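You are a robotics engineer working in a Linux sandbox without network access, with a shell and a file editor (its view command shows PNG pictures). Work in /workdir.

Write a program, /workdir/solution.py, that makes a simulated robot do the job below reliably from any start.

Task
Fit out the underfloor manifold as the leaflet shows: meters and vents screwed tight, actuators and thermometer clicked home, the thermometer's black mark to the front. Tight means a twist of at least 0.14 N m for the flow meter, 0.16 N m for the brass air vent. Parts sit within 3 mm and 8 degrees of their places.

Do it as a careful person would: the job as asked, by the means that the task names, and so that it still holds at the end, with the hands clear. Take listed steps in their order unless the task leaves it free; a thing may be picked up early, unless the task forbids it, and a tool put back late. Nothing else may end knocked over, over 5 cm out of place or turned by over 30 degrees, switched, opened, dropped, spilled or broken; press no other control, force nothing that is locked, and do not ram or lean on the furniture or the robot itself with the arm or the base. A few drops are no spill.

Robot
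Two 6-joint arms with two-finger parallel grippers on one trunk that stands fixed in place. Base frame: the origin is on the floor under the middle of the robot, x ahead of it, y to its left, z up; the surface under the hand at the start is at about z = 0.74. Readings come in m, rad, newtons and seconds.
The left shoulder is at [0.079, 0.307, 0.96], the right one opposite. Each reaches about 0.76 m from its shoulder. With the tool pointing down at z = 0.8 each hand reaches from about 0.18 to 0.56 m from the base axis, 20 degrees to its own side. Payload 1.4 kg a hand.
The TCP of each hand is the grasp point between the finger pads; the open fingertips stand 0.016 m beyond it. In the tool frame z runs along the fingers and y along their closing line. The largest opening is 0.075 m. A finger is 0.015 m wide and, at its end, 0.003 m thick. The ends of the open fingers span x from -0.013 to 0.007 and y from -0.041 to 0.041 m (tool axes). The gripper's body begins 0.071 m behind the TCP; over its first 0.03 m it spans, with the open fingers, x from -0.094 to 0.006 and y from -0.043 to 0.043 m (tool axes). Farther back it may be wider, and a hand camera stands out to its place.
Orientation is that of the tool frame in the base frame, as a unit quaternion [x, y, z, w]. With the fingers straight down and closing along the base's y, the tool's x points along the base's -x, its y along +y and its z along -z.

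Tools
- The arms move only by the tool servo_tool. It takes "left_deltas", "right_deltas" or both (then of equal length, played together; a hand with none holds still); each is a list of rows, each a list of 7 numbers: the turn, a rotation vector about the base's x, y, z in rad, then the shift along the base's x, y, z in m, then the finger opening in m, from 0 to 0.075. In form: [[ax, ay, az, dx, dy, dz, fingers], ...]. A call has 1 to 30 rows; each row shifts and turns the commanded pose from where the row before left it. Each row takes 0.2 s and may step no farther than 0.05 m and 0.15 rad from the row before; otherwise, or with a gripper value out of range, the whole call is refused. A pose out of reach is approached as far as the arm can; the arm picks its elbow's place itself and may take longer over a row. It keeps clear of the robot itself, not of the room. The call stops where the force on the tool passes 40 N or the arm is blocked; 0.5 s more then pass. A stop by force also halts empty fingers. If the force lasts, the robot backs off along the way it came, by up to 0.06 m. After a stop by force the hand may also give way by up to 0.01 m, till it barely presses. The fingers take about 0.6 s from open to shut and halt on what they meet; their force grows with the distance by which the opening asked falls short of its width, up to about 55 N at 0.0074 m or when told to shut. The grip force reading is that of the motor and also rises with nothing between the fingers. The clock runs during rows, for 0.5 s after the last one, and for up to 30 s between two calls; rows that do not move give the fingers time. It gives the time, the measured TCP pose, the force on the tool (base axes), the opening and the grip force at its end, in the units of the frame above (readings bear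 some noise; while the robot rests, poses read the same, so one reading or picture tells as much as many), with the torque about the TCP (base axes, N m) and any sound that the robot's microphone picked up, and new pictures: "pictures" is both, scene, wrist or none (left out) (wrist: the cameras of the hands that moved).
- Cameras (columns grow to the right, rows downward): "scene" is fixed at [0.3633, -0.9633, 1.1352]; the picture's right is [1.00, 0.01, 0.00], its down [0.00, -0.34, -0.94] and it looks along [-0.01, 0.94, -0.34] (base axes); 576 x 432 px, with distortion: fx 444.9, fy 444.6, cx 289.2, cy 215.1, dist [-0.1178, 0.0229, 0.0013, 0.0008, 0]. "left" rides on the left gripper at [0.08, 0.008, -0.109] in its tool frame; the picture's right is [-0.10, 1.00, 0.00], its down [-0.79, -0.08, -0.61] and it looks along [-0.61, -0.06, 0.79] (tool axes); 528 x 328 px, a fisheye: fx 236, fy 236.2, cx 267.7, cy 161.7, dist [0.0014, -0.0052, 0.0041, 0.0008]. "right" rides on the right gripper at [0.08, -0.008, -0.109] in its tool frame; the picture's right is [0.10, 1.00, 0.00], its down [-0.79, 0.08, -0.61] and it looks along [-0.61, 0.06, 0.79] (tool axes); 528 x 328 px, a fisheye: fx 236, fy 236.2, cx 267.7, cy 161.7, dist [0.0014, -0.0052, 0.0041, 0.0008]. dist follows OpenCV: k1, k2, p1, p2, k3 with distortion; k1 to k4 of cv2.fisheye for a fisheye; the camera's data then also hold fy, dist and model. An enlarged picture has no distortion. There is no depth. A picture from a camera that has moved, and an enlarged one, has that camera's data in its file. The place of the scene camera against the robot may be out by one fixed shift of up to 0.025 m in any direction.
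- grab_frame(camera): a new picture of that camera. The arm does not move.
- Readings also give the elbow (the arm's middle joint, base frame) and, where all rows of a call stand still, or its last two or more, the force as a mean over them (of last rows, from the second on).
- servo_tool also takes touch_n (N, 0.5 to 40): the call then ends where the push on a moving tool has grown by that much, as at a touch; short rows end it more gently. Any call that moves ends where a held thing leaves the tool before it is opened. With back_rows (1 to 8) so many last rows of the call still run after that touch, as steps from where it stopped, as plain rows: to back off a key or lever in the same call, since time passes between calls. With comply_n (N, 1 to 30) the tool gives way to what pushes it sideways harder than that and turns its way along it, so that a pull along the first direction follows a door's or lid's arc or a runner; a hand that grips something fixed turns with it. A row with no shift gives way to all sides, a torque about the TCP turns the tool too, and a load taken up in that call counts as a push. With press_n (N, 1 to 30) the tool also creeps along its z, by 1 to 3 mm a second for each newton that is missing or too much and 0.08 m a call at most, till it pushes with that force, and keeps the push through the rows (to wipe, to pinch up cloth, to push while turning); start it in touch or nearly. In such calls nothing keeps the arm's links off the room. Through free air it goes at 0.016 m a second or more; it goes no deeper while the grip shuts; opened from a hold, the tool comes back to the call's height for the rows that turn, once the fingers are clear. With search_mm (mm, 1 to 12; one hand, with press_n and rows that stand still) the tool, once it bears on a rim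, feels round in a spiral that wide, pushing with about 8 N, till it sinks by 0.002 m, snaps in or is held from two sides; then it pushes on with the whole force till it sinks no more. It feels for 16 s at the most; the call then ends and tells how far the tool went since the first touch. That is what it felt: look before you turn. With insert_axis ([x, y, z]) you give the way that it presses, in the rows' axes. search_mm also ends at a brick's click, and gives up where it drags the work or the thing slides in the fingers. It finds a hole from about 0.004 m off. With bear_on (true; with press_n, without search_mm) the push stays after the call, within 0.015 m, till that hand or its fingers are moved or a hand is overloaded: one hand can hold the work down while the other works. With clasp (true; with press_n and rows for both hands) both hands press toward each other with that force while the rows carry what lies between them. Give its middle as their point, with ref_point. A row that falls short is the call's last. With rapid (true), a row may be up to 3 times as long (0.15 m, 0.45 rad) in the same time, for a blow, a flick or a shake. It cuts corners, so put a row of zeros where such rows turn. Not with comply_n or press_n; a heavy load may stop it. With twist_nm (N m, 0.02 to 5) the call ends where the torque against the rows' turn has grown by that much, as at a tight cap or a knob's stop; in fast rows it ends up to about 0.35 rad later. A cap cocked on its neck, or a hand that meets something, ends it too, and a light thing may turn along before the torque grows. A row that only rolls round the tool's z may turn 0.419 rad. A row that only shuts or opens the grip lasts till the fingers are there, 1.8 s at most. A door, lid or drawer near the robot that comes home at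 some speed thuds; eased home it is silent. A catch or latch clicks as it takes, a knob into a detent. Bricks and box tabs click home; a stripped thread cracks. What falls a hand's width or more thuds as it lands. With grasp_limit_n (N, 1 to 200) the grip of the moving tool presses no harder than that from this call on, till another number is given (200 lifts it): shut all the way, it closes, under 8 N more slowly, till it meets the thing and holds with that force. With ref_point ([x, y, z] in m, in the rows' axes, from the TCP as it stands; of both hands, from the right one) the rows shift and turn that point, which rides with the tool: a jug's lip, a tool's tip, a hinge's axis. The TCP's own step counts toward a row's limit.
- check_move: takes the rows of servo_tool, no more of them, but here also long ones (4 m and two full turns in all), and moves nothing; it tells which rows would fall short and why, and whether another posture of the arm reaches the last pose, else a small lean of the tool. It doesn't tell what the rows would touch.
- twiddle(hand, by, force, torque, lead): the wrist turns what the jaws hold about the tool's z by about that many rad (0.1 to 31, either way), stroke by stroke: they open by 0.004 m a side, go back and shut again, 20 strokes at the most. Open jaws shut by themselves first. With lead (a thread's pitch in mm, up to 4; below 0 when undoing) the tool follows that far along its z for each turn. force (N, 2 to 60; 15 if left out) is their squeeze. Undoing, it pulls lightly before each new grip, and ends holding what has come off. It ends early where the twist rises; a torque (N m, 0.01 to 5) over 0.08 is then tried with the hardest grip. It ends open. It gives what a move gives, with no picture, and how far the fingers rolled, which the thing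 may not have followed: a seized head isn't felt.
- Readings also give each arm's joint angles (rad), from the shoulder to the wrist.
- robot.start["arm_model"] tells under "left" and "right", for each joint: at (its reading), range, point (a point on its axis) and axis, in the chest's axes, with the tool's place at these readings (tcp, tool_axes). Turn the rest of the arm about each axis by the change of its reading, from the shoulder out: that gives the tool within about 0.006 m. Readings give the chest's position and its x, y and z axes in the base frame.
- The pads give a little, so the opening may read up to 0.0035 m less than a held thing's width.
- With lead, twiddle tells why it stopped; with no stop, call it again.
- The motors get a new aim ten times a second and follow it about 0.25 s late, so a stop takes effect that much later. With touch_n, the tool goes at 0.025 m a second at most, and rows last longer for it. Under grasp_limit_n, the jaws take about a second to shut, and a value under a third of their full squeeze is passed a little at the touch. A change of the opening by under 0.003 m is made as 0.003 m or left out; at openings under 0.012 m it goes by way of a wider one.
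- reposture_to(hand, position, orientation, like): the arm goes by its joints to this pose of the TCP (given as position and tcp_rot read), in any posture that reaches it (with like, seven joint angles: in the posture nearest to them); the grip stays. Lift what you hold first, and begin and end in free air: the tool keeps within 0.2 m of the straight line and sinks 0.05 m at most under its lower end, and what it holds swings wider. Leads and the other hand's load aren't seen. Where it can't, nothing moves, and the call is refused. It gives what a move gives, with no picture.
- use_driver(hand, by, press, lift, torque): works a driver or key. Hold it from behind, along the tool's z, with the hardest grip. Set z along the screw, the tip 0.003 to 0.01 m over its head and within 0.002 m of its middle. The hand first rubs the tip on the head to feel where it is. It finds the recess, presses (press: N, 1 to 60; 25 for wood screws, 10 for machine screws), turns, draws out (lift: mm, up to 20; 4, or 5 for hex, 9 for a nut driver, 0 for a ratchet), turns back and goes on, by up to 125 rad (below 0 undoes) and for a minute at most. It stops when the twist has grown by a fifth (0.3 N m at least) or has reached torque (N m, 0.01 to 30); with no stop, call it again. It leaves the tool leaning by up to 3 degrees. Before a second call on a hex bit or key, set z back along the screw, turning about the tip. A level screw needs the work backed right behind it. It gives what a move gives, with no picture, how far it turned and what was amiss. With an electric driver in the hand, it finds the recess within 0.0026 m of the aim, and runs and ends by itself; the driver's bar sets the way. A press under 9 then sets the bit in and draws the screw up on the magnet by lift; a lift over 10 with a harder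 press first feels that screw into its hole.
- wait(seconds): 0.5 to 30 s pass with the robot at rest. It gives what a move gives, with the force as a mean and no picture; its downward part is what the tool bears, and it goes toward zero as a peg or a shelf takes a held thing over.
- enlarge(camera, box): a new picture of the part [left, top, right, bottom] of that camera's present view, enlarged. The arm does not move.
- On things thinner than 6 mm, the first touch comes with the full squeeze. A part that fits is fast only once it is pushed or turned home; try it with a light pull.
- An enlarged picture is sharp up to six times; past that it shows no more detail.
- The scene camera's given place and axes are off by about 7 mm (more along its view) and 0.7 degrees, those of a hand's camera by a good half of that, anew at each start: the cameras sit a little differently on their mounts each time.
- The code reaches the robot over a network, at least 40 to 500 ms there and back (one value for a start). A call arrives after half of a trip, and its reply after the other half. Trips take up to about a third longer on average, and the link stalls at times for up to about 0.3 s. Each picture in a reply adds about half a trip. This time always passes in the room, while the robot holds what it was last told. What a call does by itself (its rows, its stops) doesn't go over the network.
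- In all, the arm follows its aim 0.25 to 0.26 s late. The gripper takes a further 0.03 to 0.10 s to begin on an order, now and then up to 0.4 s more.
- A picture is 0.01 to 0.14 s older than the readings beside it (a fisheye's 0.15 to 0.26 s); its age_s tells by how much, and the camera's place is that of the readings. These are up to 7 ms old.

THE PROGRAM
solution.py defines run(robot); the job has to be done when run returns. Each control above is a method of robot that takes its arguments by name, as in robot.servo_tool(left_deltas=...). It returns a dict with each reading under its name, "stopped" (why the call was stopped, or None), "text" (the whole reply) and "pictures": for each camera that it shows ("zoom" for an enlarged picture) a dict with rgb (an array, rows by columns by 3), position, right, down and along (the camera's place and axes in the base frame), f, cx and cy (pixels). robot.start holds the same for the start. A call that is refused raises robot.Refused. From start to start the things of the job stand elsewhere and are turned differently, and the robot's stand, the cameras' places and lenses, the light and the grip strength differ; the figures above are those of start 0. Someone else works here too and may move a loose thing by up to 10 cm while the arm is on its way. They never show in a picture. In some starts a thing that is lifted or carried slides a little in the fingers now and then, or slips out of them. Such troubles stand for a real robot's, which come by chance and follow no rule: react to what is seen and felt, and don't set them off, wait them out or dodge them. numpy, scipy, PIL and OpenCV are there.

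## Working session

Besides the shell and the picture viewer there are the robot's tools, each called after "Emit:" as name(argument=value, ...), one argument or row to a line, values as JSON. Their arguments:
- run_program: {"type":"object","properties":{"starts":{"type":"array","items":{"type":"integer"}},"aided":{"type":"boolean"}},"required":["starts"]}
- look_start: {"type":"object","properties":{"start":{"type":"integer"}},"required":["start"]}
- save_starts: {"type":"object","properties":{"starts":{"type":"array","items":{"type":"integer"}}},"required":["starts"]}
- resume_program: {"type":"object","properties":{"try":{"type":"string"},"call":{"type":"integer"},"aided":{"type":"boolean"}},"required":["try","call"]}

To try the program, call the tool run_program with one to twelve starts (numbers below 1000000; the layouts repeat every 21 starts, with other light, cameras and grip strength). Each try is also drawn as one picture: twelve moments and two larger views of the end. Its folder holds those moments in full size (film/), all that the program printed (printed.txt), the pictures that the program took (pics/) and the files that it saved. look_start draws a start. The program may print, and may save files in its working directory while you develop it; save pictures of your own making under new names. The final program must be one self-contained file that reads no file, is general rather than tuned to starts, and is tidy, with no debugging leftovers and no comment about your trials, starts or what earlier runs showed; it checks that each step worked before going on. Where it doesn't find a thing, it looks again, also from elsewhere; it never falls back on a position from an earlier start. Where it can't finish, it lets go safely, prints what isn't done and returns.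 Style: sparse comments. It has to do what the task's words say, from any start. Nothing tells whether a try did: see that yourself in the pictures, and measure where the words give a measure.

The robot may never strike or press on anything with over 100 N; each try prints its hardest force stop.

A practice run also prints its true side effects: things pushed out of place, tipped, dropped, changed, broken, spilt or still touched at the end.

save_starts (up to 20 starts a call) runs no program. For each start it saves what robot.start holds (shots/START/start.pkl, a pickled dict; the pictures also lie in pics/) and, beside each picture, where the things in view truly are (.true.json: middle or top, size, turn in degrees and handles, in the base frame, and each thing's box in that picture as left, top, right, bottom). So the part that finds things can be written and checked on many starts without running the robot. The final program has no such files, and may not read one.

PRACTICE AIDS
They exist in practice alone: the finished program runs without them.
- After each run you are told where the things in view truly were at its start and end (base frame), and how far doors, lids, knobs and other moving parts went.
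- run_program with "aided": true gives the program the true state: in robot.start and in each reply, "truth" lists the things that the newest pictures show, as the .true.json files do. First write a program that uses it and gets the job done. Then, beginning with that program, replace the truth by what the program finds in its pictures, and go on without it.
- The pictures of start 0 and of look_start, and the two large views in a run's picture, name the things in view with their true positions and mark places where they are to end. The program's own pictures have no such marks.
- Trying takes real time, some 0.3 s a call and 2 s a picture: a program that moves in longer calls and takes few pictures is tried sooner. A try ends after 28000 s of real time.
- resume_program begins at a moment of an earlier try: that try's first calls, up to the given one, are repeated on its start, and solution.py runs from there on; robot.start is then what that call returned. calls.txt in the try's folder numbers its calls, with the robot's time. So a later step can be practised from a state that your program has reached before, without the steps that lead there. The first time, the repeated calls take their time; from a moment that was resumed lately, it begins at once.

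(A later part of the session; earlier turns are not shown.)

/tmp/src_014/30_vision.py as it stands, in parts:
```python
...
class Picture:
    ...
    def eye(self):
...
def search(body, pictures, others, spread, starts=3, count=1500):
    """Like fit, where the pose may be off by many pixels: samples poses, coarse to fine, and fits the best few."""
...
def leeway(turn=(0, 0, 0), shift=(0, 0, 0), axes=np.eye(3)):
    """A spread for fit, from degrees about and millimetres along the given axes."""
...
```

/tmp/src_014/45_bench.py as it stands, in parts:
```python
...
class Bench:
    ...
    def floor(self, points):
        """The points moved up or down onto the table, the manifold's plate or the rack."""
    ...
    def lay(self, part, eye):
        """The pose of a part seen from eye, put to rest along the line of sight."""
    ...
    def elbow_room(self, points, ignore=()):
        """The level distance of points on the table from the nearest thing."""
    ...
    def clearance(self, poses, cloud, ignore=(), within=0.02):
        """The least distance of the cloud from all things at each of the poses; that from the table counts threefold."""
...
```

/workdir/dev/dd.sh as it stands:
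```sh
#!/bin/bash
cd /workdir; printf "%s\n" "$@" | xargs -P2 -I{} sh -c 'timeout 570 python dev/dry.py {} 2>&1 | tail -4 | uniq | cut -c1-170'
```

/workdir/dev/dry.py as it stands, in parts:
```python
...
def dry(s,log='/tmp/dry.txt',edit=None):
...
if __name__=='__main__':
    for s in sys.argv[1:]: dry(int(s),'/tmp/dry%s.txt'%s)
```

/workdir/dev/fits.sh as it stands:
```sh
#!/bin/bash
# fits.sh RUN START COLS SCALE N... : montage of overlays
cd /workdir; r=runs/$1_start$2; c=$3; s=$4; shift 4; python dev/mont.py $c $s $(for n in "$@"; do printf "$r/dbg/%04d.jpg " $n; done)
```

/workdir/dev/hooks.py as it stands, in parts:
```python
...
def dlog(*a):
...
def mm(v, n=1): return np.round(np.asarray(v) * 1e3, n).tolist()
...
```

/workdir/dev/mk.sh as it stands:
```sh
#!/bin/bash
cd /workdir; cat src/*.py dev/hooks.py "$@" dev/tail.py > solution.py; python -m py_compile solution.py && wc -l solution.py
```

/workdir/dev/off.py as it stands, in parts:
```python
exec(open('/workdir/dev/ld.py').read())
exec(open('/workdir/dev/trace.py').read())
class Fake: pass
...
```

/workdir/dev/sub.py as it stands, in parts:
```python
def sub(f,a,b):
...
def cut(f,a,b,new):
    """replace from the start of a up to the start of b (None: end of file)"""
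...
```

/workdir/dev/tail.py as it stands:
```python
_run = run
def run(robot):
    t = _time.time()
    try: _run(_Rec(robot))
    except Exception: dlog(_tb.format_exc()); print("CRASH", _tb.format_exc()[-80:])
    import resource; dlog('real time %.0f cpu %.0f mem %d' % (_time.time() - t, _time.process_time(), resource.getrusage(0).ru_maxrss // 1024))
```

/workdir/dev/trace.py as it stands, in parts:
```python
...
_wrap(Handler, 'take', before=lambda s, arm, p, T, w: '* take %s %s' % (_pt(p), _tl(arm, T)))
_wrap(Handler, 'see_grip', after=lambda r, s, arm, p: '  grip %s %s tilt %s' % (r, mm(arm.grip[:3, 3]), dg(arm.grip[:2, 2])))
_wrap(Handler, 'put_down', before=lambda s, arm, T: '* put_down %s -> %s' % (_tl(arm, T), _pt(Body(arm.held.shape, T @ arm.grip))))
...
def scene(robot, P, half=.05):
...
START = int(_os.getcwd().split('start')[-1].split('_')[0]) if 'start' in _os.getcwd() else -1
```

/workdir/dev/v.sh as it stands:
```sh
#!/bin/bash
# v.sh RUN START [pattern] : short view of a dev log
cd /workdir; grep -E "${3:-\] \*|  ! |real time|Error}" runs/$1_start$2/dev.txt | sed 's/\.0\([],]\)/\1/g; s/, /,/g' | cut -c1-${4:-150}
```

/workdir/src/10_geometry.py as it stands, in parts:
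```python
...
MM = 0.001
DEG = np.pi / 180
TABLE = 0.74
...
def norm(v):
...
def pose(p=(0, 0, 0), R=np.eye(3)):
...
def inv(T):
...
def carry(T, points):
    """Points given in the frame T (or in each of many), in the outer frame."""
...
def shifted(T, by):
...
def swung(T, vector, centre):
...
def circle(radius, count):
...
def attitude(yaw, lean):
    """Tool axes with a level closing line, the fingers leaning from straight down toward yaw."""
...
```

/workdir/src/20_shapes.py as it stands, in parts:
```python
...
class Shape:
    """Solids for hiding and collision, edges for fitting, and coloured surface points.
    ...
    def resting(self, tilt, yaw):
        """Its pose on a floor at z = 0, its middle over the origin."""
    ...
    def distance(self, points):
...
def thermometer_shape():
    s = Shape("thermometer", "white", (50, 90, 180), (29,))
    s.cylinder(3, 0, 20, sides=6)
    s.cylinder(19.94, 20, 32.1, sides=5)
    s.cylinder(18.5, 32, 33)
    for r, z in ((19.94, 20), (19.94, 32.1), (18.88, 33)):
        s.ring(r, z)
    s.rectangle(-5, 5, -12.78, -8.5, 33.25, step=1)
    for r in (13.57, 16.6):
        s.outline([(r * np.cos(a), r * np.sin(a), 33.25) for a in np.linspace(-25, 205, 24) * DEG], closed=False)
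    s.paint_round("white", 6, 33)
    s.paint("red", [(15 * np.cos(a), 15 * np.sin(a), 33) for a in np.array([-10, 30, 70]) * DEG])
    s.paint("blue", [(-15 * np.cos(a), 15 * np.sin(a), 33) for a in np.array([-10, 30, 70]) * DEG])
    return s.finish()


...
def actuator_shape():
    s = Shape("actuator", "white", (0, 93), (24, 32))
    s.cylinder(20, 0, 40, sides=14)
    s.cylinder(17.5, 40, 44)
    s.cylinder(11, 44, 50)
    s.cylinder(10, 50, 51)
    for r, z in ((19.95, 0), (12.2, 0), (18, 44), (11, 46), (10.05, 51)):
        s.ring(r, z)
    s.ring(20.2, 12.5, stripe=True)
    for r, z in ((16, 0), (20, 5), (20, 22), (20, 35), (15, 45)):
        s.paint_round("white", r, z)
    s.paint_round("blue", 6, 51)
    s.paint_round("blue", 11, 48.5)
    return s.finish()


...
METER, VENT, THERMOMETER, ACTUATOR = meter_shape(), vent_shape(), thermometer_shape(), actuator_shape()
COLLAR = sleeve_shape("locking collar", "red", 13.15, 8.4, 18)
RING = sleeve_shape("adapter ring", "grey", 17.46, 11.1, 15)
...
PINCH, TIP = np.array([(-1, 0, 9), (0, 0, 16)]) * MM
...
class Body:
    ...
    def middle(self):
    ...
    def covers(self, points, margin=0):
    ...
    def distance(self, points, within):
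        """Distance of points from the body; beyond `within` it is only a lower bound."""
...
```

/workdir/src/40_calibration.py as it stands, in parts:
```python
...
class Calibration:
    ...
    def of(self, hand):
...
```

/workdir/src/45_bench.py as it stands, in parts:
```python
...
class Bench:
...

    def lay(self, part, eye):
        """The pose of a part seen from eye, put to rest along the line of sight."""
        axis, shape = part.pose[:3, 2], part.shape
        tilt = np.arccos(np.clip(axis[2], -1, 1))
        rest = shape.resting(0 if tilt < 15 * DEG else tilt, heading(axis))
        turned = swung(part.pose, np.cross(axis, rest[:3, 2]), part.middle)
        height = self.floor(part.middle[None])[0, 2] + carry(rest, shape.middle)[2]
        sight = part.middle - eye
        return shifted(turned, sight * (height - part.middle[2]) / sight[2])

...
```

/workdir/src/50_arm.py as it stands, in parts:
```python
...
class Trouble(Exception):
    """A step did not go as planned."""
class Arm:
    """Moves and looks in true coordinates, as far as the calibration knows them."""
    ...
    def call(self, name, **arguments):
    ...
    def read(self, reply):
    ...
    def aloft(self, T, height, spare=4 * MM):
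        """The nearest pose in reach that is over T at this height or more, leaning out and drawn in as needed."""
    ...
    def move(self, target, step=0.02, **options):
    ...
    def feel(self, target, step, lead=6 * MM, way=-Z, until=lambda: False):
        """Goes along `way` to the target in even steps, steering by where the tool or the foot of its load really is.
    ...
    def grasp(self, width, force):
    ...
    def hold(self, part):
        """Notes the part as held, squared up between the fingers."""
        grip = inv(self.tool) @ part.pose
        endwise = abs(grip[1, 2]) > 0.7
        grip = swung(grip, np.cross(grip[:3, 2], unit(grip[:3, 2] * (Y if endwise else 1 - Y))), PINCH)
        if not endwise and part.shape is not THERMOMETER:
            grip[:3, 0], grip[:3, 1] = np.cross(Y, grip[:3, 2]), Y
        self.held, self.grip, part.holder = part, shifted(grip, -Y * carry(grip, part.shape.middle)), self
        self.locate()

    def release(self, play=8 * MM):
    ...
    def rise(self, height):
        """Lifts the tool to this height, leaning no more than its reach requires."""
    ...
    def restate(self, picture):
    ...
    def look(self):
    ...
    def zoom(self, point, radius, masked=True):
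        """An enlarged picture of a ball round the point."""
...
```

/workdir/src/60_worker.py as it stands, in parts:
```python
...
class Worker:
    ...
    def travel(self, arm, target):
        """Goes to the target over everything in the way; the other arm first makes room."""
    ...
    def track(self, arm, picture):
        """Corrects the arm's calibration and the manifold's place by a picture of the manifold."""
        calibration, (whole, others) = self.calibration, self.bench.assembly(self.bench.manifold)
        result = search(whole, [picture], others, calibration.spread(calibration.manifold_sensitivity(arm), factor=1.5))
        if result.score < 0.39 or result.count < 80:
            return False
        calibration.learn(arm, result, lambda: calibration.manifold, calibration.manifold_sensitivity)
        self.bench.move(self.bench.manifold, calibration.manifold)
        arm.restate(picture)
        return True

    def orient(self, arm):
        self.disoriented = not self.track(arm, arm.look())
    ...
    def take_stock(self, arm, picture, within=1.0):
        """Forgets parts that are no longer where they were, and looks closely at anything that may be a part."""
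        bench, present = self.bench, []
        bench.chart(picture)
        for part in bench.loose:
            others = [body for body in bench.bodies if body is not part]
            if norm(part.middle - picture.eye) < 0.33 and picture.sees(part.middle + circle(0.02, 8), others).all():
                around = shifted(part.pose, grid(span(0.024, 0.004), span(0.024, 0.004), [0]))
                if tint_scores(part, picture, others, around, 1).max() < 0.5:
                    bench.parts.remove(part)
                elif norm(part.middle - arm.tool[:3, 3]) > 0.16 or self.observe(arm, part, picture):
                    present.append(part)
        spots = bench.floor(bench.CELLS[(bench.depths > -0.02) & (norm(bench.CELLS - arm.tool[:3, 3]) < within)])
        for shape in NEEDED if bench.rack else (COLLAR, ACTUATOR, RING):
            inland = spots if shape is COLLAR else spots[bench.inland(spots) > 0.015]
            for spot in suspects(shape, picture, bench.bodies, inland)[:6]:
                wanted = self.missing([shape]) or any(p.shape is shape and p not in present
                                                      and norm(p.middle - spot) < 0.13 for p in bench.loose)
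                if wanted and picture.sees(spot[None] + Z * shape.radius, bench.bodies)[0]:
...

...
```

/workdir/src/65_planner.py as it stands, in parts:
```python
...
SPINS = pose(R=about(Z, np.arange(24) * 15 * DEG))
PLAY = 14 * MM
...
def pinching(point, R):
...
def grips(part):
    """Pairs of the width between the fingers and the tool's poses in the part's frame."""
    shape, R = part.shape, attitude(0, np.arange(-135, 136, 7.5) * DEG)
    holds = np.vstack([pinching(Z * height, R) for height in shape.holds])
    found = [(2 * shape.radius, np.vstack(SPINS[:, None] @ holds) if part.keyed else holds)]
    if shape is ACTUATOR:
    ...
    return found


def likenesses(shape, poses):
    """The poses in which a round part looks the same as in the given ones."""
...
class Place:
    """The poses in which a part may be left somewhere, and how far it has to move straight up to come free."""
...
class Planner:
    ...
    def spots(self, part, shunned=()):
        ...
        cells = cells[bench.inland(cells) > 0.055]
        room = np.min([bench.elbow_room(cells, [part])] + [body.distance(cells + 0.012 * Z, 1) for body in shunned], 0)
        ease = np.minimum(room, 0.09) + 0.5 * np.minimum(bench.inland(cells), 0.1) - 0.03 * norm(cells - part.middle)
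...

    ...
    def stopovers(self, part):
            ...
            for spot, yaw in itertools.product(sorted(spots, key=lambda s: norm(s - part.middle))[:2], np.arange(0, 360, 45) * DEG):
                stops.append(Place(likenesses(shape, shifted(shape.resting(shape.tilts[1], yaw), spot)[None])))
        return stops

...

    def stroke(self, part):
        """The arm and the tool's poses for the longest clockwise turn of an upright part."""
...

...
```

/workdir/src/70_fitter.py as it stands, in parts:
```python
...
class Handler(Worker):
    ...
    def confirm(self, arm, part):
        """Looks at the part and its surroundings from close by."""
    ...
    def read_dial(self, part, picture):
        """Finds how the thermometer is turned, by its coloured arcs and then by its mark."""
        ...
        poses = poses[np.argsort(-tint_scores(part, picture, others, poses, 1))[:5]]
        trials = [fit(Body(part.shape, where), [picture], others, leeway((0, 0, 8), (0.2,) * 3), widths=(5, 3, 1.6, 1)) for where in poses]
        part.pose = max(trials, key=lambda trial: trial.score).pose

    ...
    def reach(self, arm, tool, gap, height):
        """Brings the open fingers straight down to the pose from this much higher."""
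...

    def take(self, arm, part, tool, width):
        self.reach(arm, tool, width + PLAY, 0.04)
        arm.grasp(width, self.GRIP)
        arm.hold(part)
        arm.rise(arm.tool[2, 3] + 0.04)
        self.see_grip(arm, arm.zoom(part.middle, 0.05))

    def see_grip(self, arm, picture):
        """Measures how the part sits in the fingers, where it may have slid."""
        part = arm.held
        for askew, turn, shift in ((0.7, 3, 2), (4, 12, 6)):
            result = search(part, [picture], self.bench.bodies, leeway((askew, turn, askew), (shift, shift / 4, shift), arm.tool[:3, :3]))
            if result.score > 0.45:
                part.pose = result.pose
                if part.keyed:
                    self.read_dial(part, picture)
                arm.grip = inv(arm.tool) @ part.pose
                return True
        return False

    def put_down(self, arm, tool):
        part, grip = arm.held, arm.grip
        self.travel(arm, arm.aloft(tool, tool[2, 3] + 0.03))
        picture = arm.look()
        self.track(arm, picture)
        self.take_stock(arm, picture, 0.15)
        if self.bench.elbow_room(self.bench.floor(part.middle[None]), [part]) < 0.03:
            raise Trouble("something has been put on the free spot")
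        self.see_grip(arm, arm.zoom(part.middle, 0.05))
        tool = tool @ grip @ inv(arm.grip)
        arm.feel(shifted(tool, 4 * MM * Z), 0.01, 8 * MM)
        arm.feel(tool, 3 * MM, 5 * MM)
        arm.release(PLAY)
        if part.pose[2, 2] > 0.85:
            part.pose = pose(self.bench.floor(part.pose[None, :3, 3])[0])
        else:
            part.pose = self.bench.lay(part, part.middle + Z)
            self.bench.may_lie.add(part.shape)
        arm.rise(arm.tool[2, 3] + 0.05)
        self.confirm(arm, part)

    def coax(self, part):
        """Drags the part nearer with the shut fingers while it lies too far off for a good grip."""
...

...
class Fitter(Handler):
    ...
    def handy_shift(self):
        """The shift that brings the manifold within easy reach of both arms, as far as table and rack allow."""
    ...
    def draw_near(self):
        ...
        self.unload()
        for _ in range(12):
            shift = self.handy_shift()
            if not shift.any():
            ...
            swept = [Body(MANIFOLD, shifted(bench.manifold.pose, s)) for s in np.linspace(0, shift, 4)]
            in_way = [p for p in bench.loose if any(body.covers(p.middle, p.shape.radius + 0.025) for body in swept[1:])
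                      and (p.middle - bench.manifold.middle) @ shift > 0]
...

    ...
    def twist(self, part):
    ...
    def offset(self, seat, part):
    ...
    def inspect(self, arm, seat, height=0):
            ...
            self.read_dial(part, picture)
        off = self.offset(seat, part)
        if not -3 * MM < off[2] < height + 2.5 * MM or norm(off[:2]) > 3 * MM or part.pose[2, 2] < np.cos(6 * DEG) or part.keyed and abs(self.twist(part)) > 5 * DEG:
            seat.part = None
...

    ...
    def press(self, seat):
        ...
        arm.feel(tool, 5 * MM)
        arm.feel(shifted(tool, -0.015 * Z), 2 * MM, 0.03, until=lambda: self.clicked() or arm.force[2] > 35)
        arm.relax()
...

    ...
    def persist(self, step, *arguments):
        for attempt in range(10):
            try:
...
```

```bash
cd /workdir && dev/v.sh 016 29 "\] \*|hunt.*actuator" 130 | sed -n '/slipped/,$p' | uniq | grep -v "DONE\|press\|centred" | awk '!/hunt/ || /at \[(39|40|41)/' | head -24; dev/v.sh 016 33 "\] \*|  ! " 130 | sed -n '/^\[1579/,$p' | uniq | tail -n +3 | head -16
```

```text
[1293] * TROUBLE the actuator slipped out of the fingers
[1300]    hunt#340 actuator s=0.35 c=0.41 n=188 at [401,-211,750] tilt 3
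[1308]    hunt#346 actuator s=0.24 c=0.94 n=184 at [392,-225,764] tilt 92
[1318] * take actuator(L93 az-69)@[594,-287,759] r [591,-288,763] az 21 lean 30 room 74
[1329] * put_down r [369,-286,765] az 45 lean 15 room 82 -> actuator(L93 az-45)@[370,-285,761]
[1350]    hunt#365 actuator s=0.23 c=0.78 n=190 at [396,-225,756] tilt 95
[1351] * take actuator(L93 az-45)@[362,-290,761] r [368,-296,769] az -45 lean -18 room 71
[1362] * insert actuator r [383,67,875] az 52 lean 74 room 50
[1408]    hunt#383 actuator s=0.27 c=1.00 n=169 at [405,-223,764] tilt 94
[1409]    hunt#384 actuator s=0.27 c=1.00 n=170 at [407,-223,764] tilt 94
[1410] * take actuator(L92 az171)@[496,-281,760] r [495,-284,765] az 81 lean 15 room 68
[1421] * put_down r [399,-374,764] az -45 lean 0 room 90 -> actuator(L93 az45)@[400,-375,761]
[1435]    hunt#391 actuator s=0.27 c=0.91 n=176 at [392,-226,768] tilt 92
[1440] * take actuator(L93 az44)@[396,-371,761] r [402,-365,770] az 44 lean -18 room 67
[1451] * insert actuator r [375,13,875] az 52 lean 77 room 31
[1497]    hunt#411 actuator s=0.18 c=0.78 n=170 at [405,-207,758] tilt 92
[1497] * stock - actuator(L90 az142)@[414,-186,760] +
[1497] * TROUBLE the actuator has moved
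[1515]    hunt#421 actuator s=0.38 c=0.58 n=190 at [400,-211,752] tilt 0
[1521]    hunt#425 actuator s=0.26 c=0.94 n=188 at [397,-225,762] tilt 92
[1543]    hunt#439 actuator s=0.18 c=0.61 n=189 at [400,-213,764] tilt 94
[1550]    hunt#444 actuator s=0.30 c=0.57 n=26 at [403,132,778] tilt 93
[1573]    hunt#458 actuator s=0.36 c=0.80 n=136 at [397,-191,770] tilt 94
[1576]    hunt#461 actuator s=0.26 c=1.00 n=30 at [391,-44,781] tilt 93
[1580] * TROUBLE the actuator slipped out of the fingers
[1591] * take actuator@[501,-113,783] r [503,-120,796] az 105 lean 45 room 44
[1601] * insert actuator r [391,-30,877] az 67 lean 45 room 93
[1650] * centred False
[1668] * centred False
[1704] * centred False
[1722] * centred False
[1758] * centred False
[1778] * centred False
[1797] * centred False
[1815] * centred False
[1833] * centred False
[1834] * TROUBLE the actuator does not go in
[1836] * insert actuator r [391,-30,877] az 67 lean 45 room 93
[1871] * centred False
[1890] * centred False
```

```bash
cd /workdir && n=$(sed -n '/^\[1591/q;/^\[15[89]/p' runs/016_start33/dev.txt | grep -o "fit#[0-9]* actuator" | tail -1 | tr -dc 0-9); m=$(grep "^\[1650\].*fit.*actuator" runs/016_start33/dev.txt | tail -1 | grep -o "fit#[0-9]*" | tr -dc 0-9); grep -E "fit#($n|$m) " runs/016_start33/dev.txt | cut -c1-90; grep -E "^\[16[0-5].*(sight|feel)" runs/016_start33/dev.txt | head -7 | cut -c1-110; python dev/mont.py 3 0.7 runs/016_start29/dbg/0421.jpg runs/016_start33/dbg/0$n.jpg runs/016_start33/dbg/0$m.jpg
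```

```text
[1590]    fit#381 actuator s=0.65 n=104 u=0 d=[-0.7, -0.5, -0.1] [0.1, 0.0, -0.0]
[1650]    fit#405 actuator s=0.41 n=163 u=14 d=[-4.4, -9.1, -11.8] [29.5, -10.1, 1.4]
[1604]   sight [-0.0, -1.7, 24.8] tilt [-0.1, 0.2]
[1608]   feel left -0.2 lag [-2.0, -0.1, -0.9] [-0.5, 0.3, 0.2] F [0.5, 1.1, 0.2] T [-0.03, 0.04, 0.03] gap 39
[1610]   sight [-0.3, -0.9, 10.2] tilt [0.1, 0.3]
[1616]   feel left 1.6 lag [3.9, 5.5, 6.4] [1.5, -1.4, 0.5] F [-0.3, -1.1, 4.6] T [0.07, 0.0, 0.02] gap 39.0/2
[1619]   sight [-4.2, 4.2, 3.1] tilt [-1.5, -1.5]
[1623]   feel left -0.6 lag [-3.0, 0.6, -0.1] [-0.2, 0.8, -0.3] F [-0.9, 0.6, -0.1] T [-0.01, 0.07, 0.0] gap 3
[1625]   sight [1.8, -2.2, 9.7] tilt [0.9, 0.1]
```

View /workdir/pics/m.png

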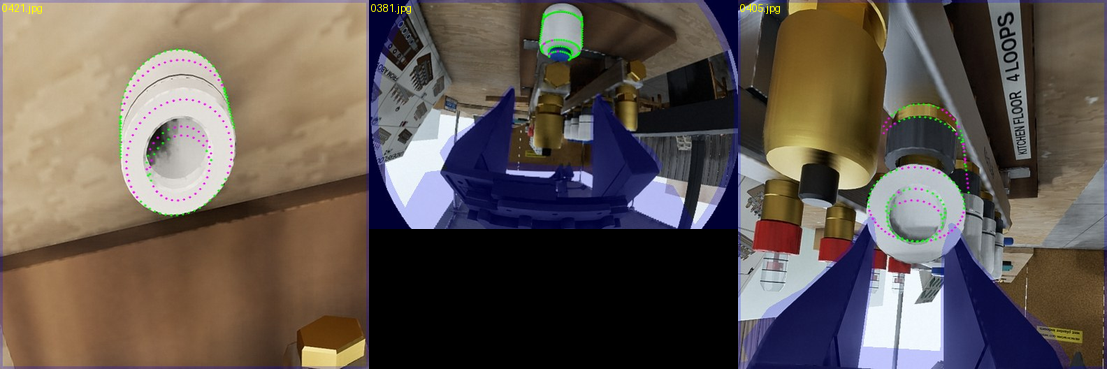

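```bash
cd /workdir && grep -E "^\[16(1[0-9]|2[5-9]|3[0-5])\]" runs/016_start33/dev.txt | grep -v "manifold s\|feel" | sed 's/, /,/g;s/  */ /g;s/ T \[.*//' | cut -c1-90; f=$(grep -E "^\[(1610|1619)\].*fit.*actuator" runs/016_start33/dev.txt | grep -o "fit#[0-9]*" | tr -dc '0-9\n' | tr '\n' ' '); dev/fits.sh 016 33 2 0.9 $f
```

```text
[1610] fit#389 actuator s=0.34 n=161 u=1 d=[0.8,1.5,1.0] [0.8,-0.2,0.0]
[1610] fit#390 actuator s=0.37 n=153 u=0 d=[0.9,2.1,0.2] [-0.0,2.3,-0.0]
[1610] grip False [21.6,-0.0,30.4] tilt [-40.5,0.0]
[1610] sight [-0.3,-0.9,10.2] tilt [0.1,0.3]
[1611] send 2 lag [-2.1,-0.7,-1.9] [-0.5,0.4,0.1] F [0.1,0.7,0.2]
[1612] send 2 lag [-2.3,-0.4,-1.7] [-0.6,0.4,0.2] F [-0.9,0.5,-0.8]
[1613] send 2 lag [-1.5,0.0,0.1] [-0.2,0.0,0.2] F [-0.7,-0.3,1.9]
[1614] send 2 lag [-0.3,1.3,2.5] [0.0,-0.2,0.3] F [0.6,-0.6,2.3]
[1615] send 2 lag [1.9,3.6,4.5] [0.8,-1.0,0.4] F [-0.6,-0.7,4.6]
[1616] send 2 lag [3.9,5.5,6.4] [1.5,-1.4,0.5] F [-0.3,-1.1,4.6]
[1617] send 3 lag [0.0,1.0,0.3] [0.2,-0.2,0.2] F [-2.4,-1.7,-0.8]
[1619] fit#392 actuator s=0.28 n=162 u=1 d=[0.3,0.5,1.8] [1.2,-0.5,0.0]
[1619] fit#393 actuator s=0.32 n=172 u=3 d=[-2.9,-7.2,1.6] [13.7,-7.1,-0.2]
[1619] grip False [21.6,-0.0,30.4] tilt [-40.5,0.0]
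[1619] sight [-4.2,4.2,3.1] tilt [-1.5,-1.5]
[1625] fit#395 actuator s=0.31 n=161 u=1 d=[0.6,0.8,1.1] [-0.2,0.3,0.0]
[1625] fit#396 actuator s=0.33 n=156 u=0 d=[0.9,1.4,0.8] [0.1,1.2,-0.0]
[1625] grip False [21.6,-0.0,30.4] tilt [-40.5,0.0]
[1625] sight [1.8,-2.2,9.7] tilt [0.9,0.1]
[1626] send 2 lag [-3.0,-0.2,-1.2] [-0.3,1.0,-0.4] F [-1.4,-0.7,-0.2]
[1627] send 2 lag [-1.7,0.5,-0.8] [-0.0,0.9,-0.3] F [-0.4,-0.1,0.8]
[1628] send 2 lag [-0.6,1.4,1.3] [0.2,0.6,-0.2] F [-0.7,-0.6,1.5]
[1629] send 2 lag [1.4,3.8,3.4] [0.8,0.0,0.1] F [0.2,-0.5,4.7]
[1630] send 2 lag [3.6,5.7,5.5] [1.5,-0.9,0.2] F [-0.3,-0.5,6.5]
[1631] send 2 lag [5.5,7.2,7.2] [2.3,-1.7,0.3] F [0.8,-0.3,6.8]
[1632] send 3 lag [-0.3,1.4,0.4] [0.3,-0.2,0.1] F [-0.3,-0.3,2.3]
[1634] fit#398 actuator s=0.26 n=154 u=1 d=[-0.0,-0.3,1.6] [-0.4,0.2,-0.0]
[1634] fit#399 actuator s=0.32 n=136 u=3 d=[1.2,-0.8,-3.7] [-2.4,6.4,-0.2]
[1634] grip False [21.6,-0.0,30.4] tilt [-40.5,0.0]
[1634] sight [-3.5,5.8,2.9] tilt [-2.0,-1.8]
[1635] send 3 lag [1.6,3.5,-2.6] [0.6,-0.3,0.2] F [0.9,0.3,-2.1]
```

View /workdir/pics/m.png

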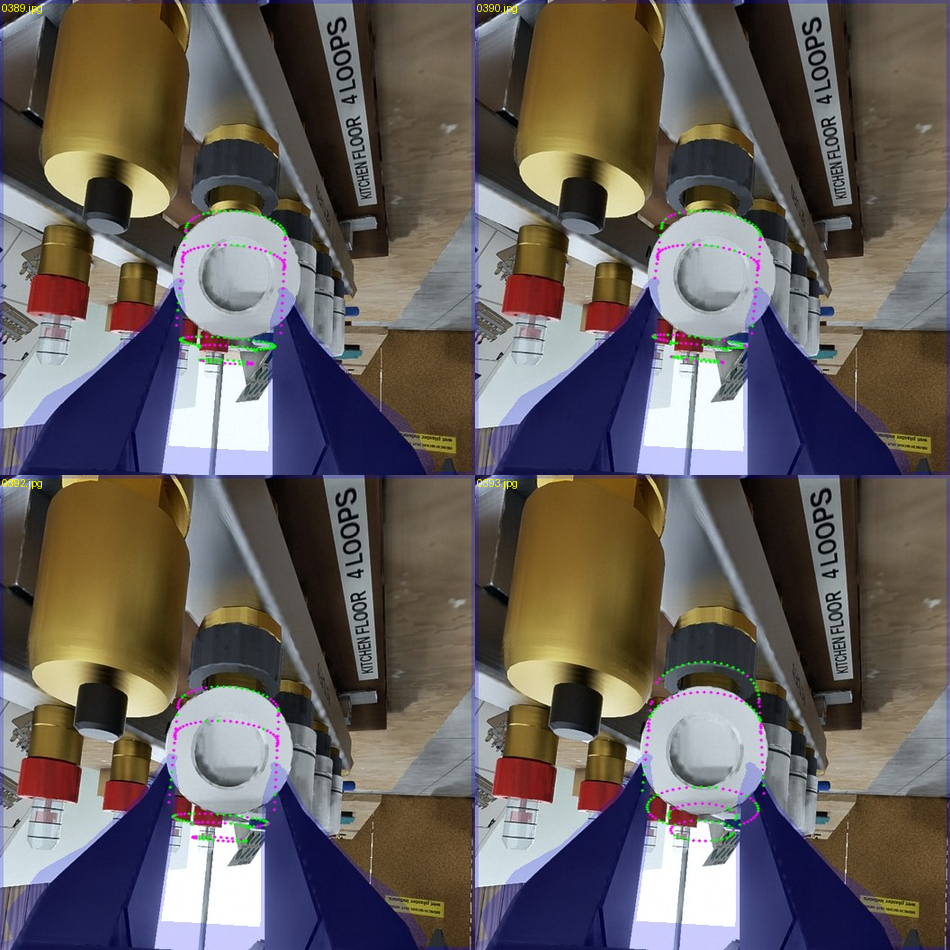

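```bash
cd /workdir && cat > dev/gs.py <<'EOF'
import sys,re,glob,numpy as np,collections
S=collections.defaultdict(list)
for f in sorted(glob.glob('/workdir/runs/%s_*/dev.txt'%sys.argv[1])):
    bad=[]
    for l in open(f):
        m=re.search(r'fit#(\d+) (.*) s=(\S+)',l)
        if m: last=m
        if ' grip True' in l: S[last[2]].append(float(last[3]))
        if ' grip False' in l: bad.append('%s:%s#%s'%(last[2][:5],last[3],last[1]))
    if bad: print(f.split('/')[-2],len(bad),bad[:6])
for k,v in S.items(): print(k,len(v),np.percentile(v,[0,5,25,50]).round(2))
EOF
python dev/gs.py 016; grep -h -A30 "\* press$" runs/016_start{20,31,32,33}/dev.txt | grep "feel left" | awk 'NR%2==0' | sed 's/, /,/g;s/  */ /g;s/ T \[.*//' | cut -c1-100 | sed -n '1,3p;6,7p;11,12p'; dev/v.sh 016 31 "dial|sight|fit.*therm|TROUBLE" 100 | grep -B6 "sit right"
```

```text
016_start29 1 ['actua:0.20#338']
016_start33 92 ['actua:0.30#384', 'actua:0.39#387', 'actua:0.37#390', 'actua:0.32#393', 'actua:0.33#396', 'actua:0.32#399']
016_start49 1 ['actua:0.44#143']
locking collar 142 [0.47 0.53 0.56 0.64]
flow meter 84 [0.59 0.62 0.66 0.68]
air vent 42 [0.57 0.59 0.63 0.66]
thermometer 21 [0.72 0.72 0.74 0.75]
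adapter ring 108 [0.46 0.47 0.49 0.52]
actuator 95 [0.46 0.53 0.58 0.61]
[1061] feel left 5.2 lag [10.7,-0.8,9.4] [-0.3,-3.2,0.2] F [0.1,0.7,12.1]
[1275] feel left 9.4 lag [-1.9,0.8,6.2] [0.4,0.1,0.2] F [-2.0,0.6,14.1]
[1332] feel left 9.0 lag [-0.6,-0.8,8.1] [0.0,-0.3,-0.1] F [0.3,0.2,17.5]
[1099] feel left 6.2 lag [6.4,-3.9,10.4] [-1.5,-2.2,-0.5] F [-1.4,1.1,13.2]
[1321] feel left 7.9 lag [2.4,2.1,9.6] [0.8,-1.1,-0.4] F [-1.9,-3.3,12.4]
[1426] feel left 0.0 lag [-0.3,-0.6,2.0] [0.0,0.1,0.2] F [1.1,-0.7,0.5]
[1498] feel left -0.7 lag [1.2,-0.7,2.5] [0.1,-0.2,0.1] F [0.3,0.7,2.3]
[1019]   sight [2.5,-1.7,35] tilt [0.4,0.1]
[1027]    fit#203 thermometer s=0.76 n=273 u=0 d=[0.1,0,-0.1] [0.1,-0,-0]
[1027]   dial -0.0
[1027]   sight [-0.4,0.4,23.7] tilt [-0.1,-0.3]
[1040]    fit#205 thermometer s=0.77 n=273 u=1 d=[-0,0.1,2.8] [0.3,-0,0]
[1040]   dial -0.1
[1040] * TROUBLE the thermometer does not sit right
```

```bash
cd /workdir && grep -E "^\[14(1[0-9]|2[0-6])\].*(send|!)" runs/016_start32/dev.txt | awk 'NR%2==1' | sed 's/, /,/g;s/  */ /g;s/ T \[.*//' | cut -c1-90; dev/fits.sh 016 29 2 0.6 338; cp pics/m.png /tmp/a.png; python dev/mont.py 3 0.6 runs/016_start29/dbg/0338.jpg runs/016_start33/dbg/0384.jpg runs/016_start49/dbg/0143.jpg
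```

```text
[1410] send 3 lag [3.3,-1.9,6.9] [-0.3,-1.3,-0.1] F [-3.2,1.7,3.3]
[1415] send 3 lag [-2.1,0.7,-3.8] [0.2,0.5,0.0] F [2.2,-1.7,-0.1]
[1417] send 5 lag [-0.9,-1.2,-4.5] [0.1,0.3,0.0] F [3.61,-1.29,0.12]
[1422] send 1 lag [-1.5,-0.1,-0.6] [0.1,0.4,0.1] F [1.5,0.4,1.1]
[1424] send 2 lag [-0.2,-0.7,2.8] [-0.1,-0.2,0.2] F [0.0,0.8,0.5]
[1426] send 2 lag [-0.3,-0.6,2.0] [0.0,0.1,0.2] F [1.1,-0.7,0.5]
```

View /workdir/pics/m.png

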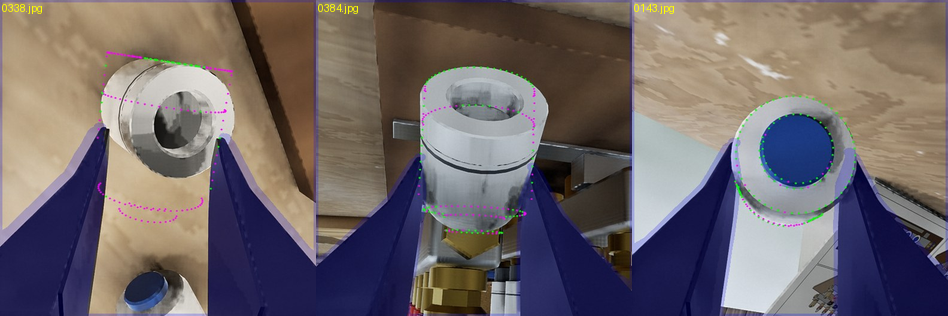

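```bash
cd /workdir && grep -E "^\[12(8[6-9]|9[0-2])\].*(send|!|fit)" runs/016_start29/dev.txt | sed 's/, /,/g;s/  */ /g;s/ T \[.*\]//' | cut -c1-100;  grep -E "^\[14(2[7-9]|[34][0-9])\].*(send|!)" runs/016_start32/dev.txt | awk 'NR%3==0' | sed 's/, /,/g;s/  */ /g;s/ T \[.*//' | cut -c1-90
```

```text
[1286] send 2 lag [-0.3,-0.2,1.9] [-0.3,-0.1,0.1] F [0.2,0.5,1.3] gap 53.6/0N
[1287] send 2 lag [-0.9,-0.3,2.0] [-0.2,0.0,0.1] F [0.2,0.3,1.1] gap 53.6/0N
[1288] send 2 lag [-0.6,0.2,1.6] [-0.1,0.1,-0.1] F [-0.7,-0.22,1.65] gap 40.2/24N
[1289] send 4 lag [0.6,0.6,-3.4] [-0.1,-0.5,-0.1] F [0.5,0.3,-1.3] gap 41.5/1N
[1292] fit#337 actuator s=0.14 n=193 u=0 d=[-0.3,-0.1,0.4] [0.7,0.8,0.4]
[1292] fit#338 actuator s=0.20 n=191 u=3 d=[-6.1,5.5,-2.4] [-4.1,-5.4,-5.1]
[1429] send 2 lag [4.4,-2.9,5.9] [-0.4,-1.3,0.2] F [1.1,-0.6,6.8]
[1432] send 2 lag [9.0,-4.5,10.5] [-0.9,-2.9,0.3] F [-0.6,-0.5,8.7]
[1435] send 2 lag [13.2,-6.0,15.4] [-1.4,-4.1,0.4] F [-3.3,0.3,8.4]
[1438] send 2 lag [17.2,-6.6,19.9] [-2.0,-5.3,0.2] F [-5.6,1.0,11.8]
[1441] send 2 lag [20.1,-8.8,24.6] [-2.4,-6.2,0.1] F [-5.5,0.3,16.9]
[1444] send 2 lag [23.1,-10.6,29.1] [-2.8,-7.1,0.1] F [-7.0,1.8,21.7]
[1447] send 3 lag [3.9,-1.6,-1.8] [-0.3,-0.9,-0.0] F [-0.6,0.4,-0.1]
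```

```bash
cd /workdir && cat > /tmp/ed.py <<'EOF'
exec(open('/workdir/dev/sub.py').read())
# spots clear of what is shunned; draw_near must finish
sub('65_p','[body.distance(cells + 0.012 * Z, 1) for body in shunned], 0)','[body.distance(cells, 1) - 0.025 for body in shunned], 0)')
sub('70_f','''        for _ in range(12):
            shift = self.handy_shift()''','''        for _ in range(20):
            shift = self.handy_shift()''')
sub('70_f','any(body.covers(p.middle, p.shape.radius + 0.025) for body in swept[1:])','any(body.covers(p.middle, p.shape.radius + 0.02) for body in swept[1:])')
# sleeves are the same either way up
sub('50_a','''        if not endwise and part.shape is not THERMOMETER:''','''        if part.shape in (COLLAR, RING) and grip[:3, 2] @ attitude(0, 25 * DEG)[2] < 0:
            grip = grip @ swung(np.eye(4), np.pi * X, part.shape.middle)
        if not endwise and part.shape is not THERMOMETER:''')
# all ways up
sub('20_s','Shape("actuator", "white", (0, 93), (24, 32))','Shape("actuator", "white", (0, 93, 180), (22, 30))')
sub('20_s','"white", (50, 90, 180), (29,))','"white", (180, 50, 90), (29, 23))')
cut('65_p','''    shape, R = part.shape, attitude(0, np.arange(-135''','''    found = [(2 *''','''    shape, leans = part.shape, np.arange(-180, 180, 7.5) * DEG
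    R, deeper = attitude(0, leans), np.clip(shape.radius - 13 * MM, 0, 6 * MM) * np.sin(leans) ** 4
    holds = np.vstack([pinching(Z * height + R[..., 2] * deeper[:, None], R) for height in shape.holds])
''')
cut('65_p','''                stops.append(Place(likenesses(shape, shifted(shape.resting(shape.tilts[1]''','''        return stops''','''                lying, toppling = (Place(likenesses(shape, shifted(shape.resting(tilt, yaw), spot)[None])) for tilt in (shape.tilts[1], 108 * DEG))
                stops.append(lying if part.pose[2, 2] > -0.7 else replace(toppling, departure=lying))
''')
# grip
cut('70_f','    def take(self','    def coax(self','''    def take(self, arm, part, tool, width):
        loose = not part.holder and part.middle[2] < TABLE + 0.06
        self.reach(arm, tool, width + PLAY, 0.04)
        arm.grasp(width, self.GRIP)
        arm.hold(part)
        if loose and (shift := self.planner.way_out(arm)).any():
            arm.move(shifted(arm.goal, shift + 5 * MM * Z), 5 * MM)
        arm.rise(arm.tool[2, 3] + 0.04)
        if not self.see_grip(arm, arm.zoom(part.middle, 0.05)):
            raise Trouble(f"the {part.shape.name} is askew in the fingers")

    def see_grip(self, arm, picture, within=np.pi):
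        """Measures how the part sits in the fingers, where it may have slid or swung round."""
        part, axes = arm.held, arm.tool[:3, :3]
        others = [body for body in self.bench.bodies if body is not part]
        result = search(part, [picture], others, leeway((0.7, 3, 0.7), (2, 0.5, 2), axes))
        for angle in np.arange(12) * 30 * DEG if result.score < 0.46 else ():
            trial = Body(part.shape, swung(part.pose, angle * axes[:, 1], carry(arm.tool, PINCH)))
            trial = search(trial, [picture], others, leeway((4, 12, 4), (5, 1.5, 5), axes))
            if trial.score > result.score + (0.06 if angle else 0.02):
                result = trial
        if result.score < 0.35:
            return False
        swing, part.pose = np.arccos(np.clip(part.pose[:3, 2] @ result.pose[:3, 2], -1, 1)), result.pose
        if part.shape is THERMOMETER:
            self.read_dial(part, picture)
        arm.grip = inv(arm.tool) @ part.pose
        if swing > within:
            raise Trouble(f"the {part.shape.name} has slid in the fingers")
        return True

    def put_down(self, arm, tool):
        bench, part, grip = self.bench, arm.held, arm.grip
        self.travel(arm, arm.aloft(tool, tool[2, 3] + 0.03))
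        picture = arm.look()
        self.track(arm, picture)
        self.take_stock(arm, picture, 0.15)
        if bench.elbow_room(bench.floor(part.middle[None]), [part]) < 0.03:
            raise Trouble("something has been put on the free spot")
        self.see_grip(arm, arm.zoom(part.middle, 0.05), 8 * DEG)
        tool = tool @ grip @ inv(arm.grip)
        arm.feel(shifted(tool, 4 * MM * Z), 0.01, 8 * MM)
        arm.feel(tool, 3 * MM, 5 * MM)
        arm.release(PLAY)
        if part.pose[2, 2] > 0.85:
            part.pose = pose(bench.floor(part.pose[None, :3, 3])[0])
        else:
            part.pose = bench.lay(part, part.middle + Z, part.shape.tilts[1])
            bench.may_lie.add(part.shape)
        arm.rise(arm.tool[2, 3] + 0.05)
        self.confirm(arm, part)

''')
sub('45_b','def lay(self, part, eye):','def lay(self, part, eye, tilt=None):')
sub('45_b','tilt = np.arccos(np.clip(axis[2], -1, 1))','tilt = tilt or np.arccos(np.clip(axis[2], -1, 1))')
sub('70_f','''            arm.restate(picture)
        self.see_grip(arm, picture)
''','''            arm.restate(picture)
        if not self.see_grip(arm, picture, 8 * DEG):
            raise Trouble(f"the {seat.shape.name} is askew in the fingers")
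''')
sub('70_f','leeway((0, 0, 8), (0.2,) * 3), widths','leeway((0, 0, 8), (0.2,) * 3, where[:3, :3]), widths')
sub('65_p','''    def stroke(self, part):''','''    def way_out(self, arm):
        """The level shift after which the held part can be lifted without catching under anything."""
        shifts = np.vstack([circle(radius, 12) for radius in np.arange(0, 0.05, 0.01)])[11:]
        steps = [(0.5, 6)] + [(1, up) for up in range(6, 80, 12)]
        clear = [self.bench.clearance(shifted(arm.tool, share * shifts + up * MM * Z), arm.cloud, [arm.held], 4 * MM) for share, up in steps]
        return shifts[np.argmax(np.min(clear, 0) - 0.1 * norm(shifts))]

    def stroke(self, part):''')
sub('70_f','2 * MM, 0.03, until','2 * MM, 0.05, until')
sub('70_f','''        off = self.offset(seat, part)
        if not -3 * MM < off[2] < height + 2.5 * MM or norm(off[:2]) > 3 * MM or part.pose[2, 2] < np.cos(6 * DEG) or part.keyed and abs(self.twist(part)) > 5 * DEG:''',
'''        off, slack = self.offset(seat, part), max(2.5 * MM, (seat.entry - height) / 2 if height else 0)
        square = part.pose[2, 2] > np.cos(6 * DEG) and not (part.keyed and abs(self.twist(part)) > 5 * DEG)
        if not (square and -3 * MM < off[2] < height + slack and norm(off[:2]) < 3 * MM):''')
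sub('60_w','''        spots = bench.floor(bench.CELLS[(bench.depths > -0.02) & (norm(bench.CELLS - arm.tool[:3, 3]) < within)])
''','''        spots = bench.floor(bench.CELLS[(bench.depths > -0.02) & (norm(bench.CELLS - arm.tool[:3, 3]) < within)])
        spots = spots[np.min([norm(spots - each.base) for each in self.arms], 0) < 0.79]
''')
sub('70_f','for attempt in range(10):','for attempt in range(12):')
sub('dev/trace.py',"after=lambda r, s, arm, p: '  grip","after=lambda r, s, arm, *a: '  grip")
EOF
python /tmp/ed.py; grep -n "see_grip" dev/dry.py | cut -c1-200; cat > dev/e7.py <<'EOF'
_rng=np.random.default_rng(START);_dropped=[];_due=[False];DROP=dict(p=1.0)
_take=Handler.take
def _take2(s,arm,part,*a):
    _take(s,arm,part,*a);seat=next((x for x in s.seats if not x.done),None)
    _due[0]=DROP.get('seat') is not None and DROP['seat'] not in _dropped
Handler.take=_take2
_send=Arm.send
def _send2(arm,rows,**k):
    if _due[0] and arm.held and len(rows)>6:
        _due[0]=False;_dropped.append(DROP['seat']);n=int(_rng.integers(1,min(26,int(.8*len(rows)))));name=arm.held.shape.name
        R=[[*map(float,r),0. if i<n else min(.075,arm.gap+.01)] for i,r in enumerate(rows[:n+2])]
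        arm.read(arm.call('servo_tool',**{arm.name+'_deltas':R}));arm.aim=arm.reading
        dlog('* DROP',name,'row',n,'of',len(rows),'at',mm(arm.held.middle,0));arm.call('wait',seconds=2)
        r=arm.call('grab_frame',camera='scene');P=arm.held.middle*(1,1,0)+Z*.78
        dlog('* TRUTH',[mm(t['centre'],0) for t in r.get('truth',[]) if name.split()[-1] in t['name'] and t['centre'][2]<.825]);scene(arm.robot,P,.15)
        return _send(arm,[np.zeros(6)]*4)
    return _send(arm,rows,**k)
Arm.send=_send2
print=lambda *a:None
def _work(F):
    if all(F.persist(step) for step in (F.look_round,F.draw_near,F.gather)):
        for i,seat in enumerate(F.seats):
            if seat.shape is COLLAR and not F.seats[i-6].done or seat.shape is ACTUATOR and not F.seats[i-4].done: continue
            DROP['seat']=seat
            if not F.persist(F.fit_out,seat): dlog('* FAILED',i,seat.shape.name);DROP['seat']=None;F.persist(F.unload)
    __import__('builtins').print('failed',[i for i,s in enumerate(F.seats) if not s.done])
Fitter.work=_work
EOF
dev/mk.sh dev/trace.py; dev/dd.sh 9 11
```

```text
2254 solution.py
11 done 19 sim 1802 calls 1231 cpu 53 {'put_down': 4, 'TROUBLE': 0, 'LIMIT': 0}
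9 done 19 sim 1967 calls 1366 cpu 62 {'put_down': 8, 'TROUBLE': 0, 'LIMIT': 0}
```

```bash
cd /workdir && cat > dev/dry2.py <<'EOF'
import sys;ARG=sys.argv[1:];sys.argv=sys.argv[:1]
exec(open('/workdir/dev/dry.py').read())
def edit(F):
    b=F.bench;rng=np.random.default_rng(int(ARG[0]));T=int(ARG[1])
    F.look_round=F.gather=lambda:None;F.draw_near()
    for sh,tilt in ((METER,95),(VENT,90),(THERMOMETER,T),(COLLAR,90),(RING,90),(ACTUATOR,180)):
        p=b.of(sh)[0];p.holder=None
        while 1:
            c=np.array([rng.uniform(.3,.6),rng.uniform(-.6,.6),TABLE])
            if b.elbow_room(c[None],[p])[0]>.045: break
        p.pose=shifted(sh.resting(tilt*DEG,rng.uniform(0,7)),c)@SPINS[rng.integers(24)]
dry(int(ARG[0]),'/tmp/dry%s.txt'%ARG[0],edit)
EOF
(timeout 560 python dev/dry2.py 3 180 2>&1 | uniq | tail -4 & timeout 560 python dev/dry2.py 10 50 2>&1 | uniq | tail -4; wait); for s in 3 10; do grep -A1 "\* \(take\|put_down\).*(L" /tmp/dry$s.txt | grep "\*" | sed 's/@\[[^]]*\]//g;s/ \[[^]]*\] az [-0-9]*//;s/ room [0-9]*//;s/^[^*]*\* //;s/ az[-0-9]*)/)/' | tr '\n' ';' | cut -c1-900; echo; done
```

```text
Setback: the thermometer does not sit right.
10 done 19 sim 1924 calls 1345 cpu 65 {'put_down': 7, 'TROUBLE': 1, 'LIMIT': 0}
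Setback: the thermometer does not sit right.
3 done 19 sim 1964 calls 1360 cpu 74 {'put_down': 9, 'TROUBLE': 1, 'LIMIT': 0}
take meter(L95) r lean -20;take vent(L90) l lean 23;put_down l lean 22 -> vent(L90);take vent(L90) l lean -15;take collar(L90) r lean 23;put_down r lean 23 -> collar(L90);take collar(L90) r lean -15;take thermometer(L180) r lean -22;put_down r lean 50 -> thermometer(L108);take thermometer(L59) r lean 16;take ring(L90) r lean 15;put_down r lean 15 -> ring(L90);take ring(L90) r lean -15;take actuator(L93) r lean -18;take actuator(L180) r lean -22;put_down r lean 50 -> actuator(L108);take actuator(L93) r lean -18;take actuator(L93) r lean 45;put_down r lean 15 -> actuator(L93);take actuator(L93) r lean -33;

take meter(L95) l lean -20;take vent(L90) l lean 23;put_down l lean 23 -> vent(L90);take vent(L90) l lean -22;take collar(L90) r lean 8;put_down r lean 8 -> collar(L90);take collar(L90) r lean -15;take thermometer(L50) l lean 27;put_down l lean 28 -> thermometer(L50);take thermometer(L50) l lean -12;take ring(L90) r lean 15;put_down r lean 15 -> ring(L90);take ring(L90) r lean -15;take actuator(L180) r lean 53;put_down r lean -19 -> actuator(L108);take actuator(L93) r lean -33;
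```

```bash
cd /workdir && dev/mk.sh dev/trace.py dev/e7.py
```

```text
2281 solution.py
```

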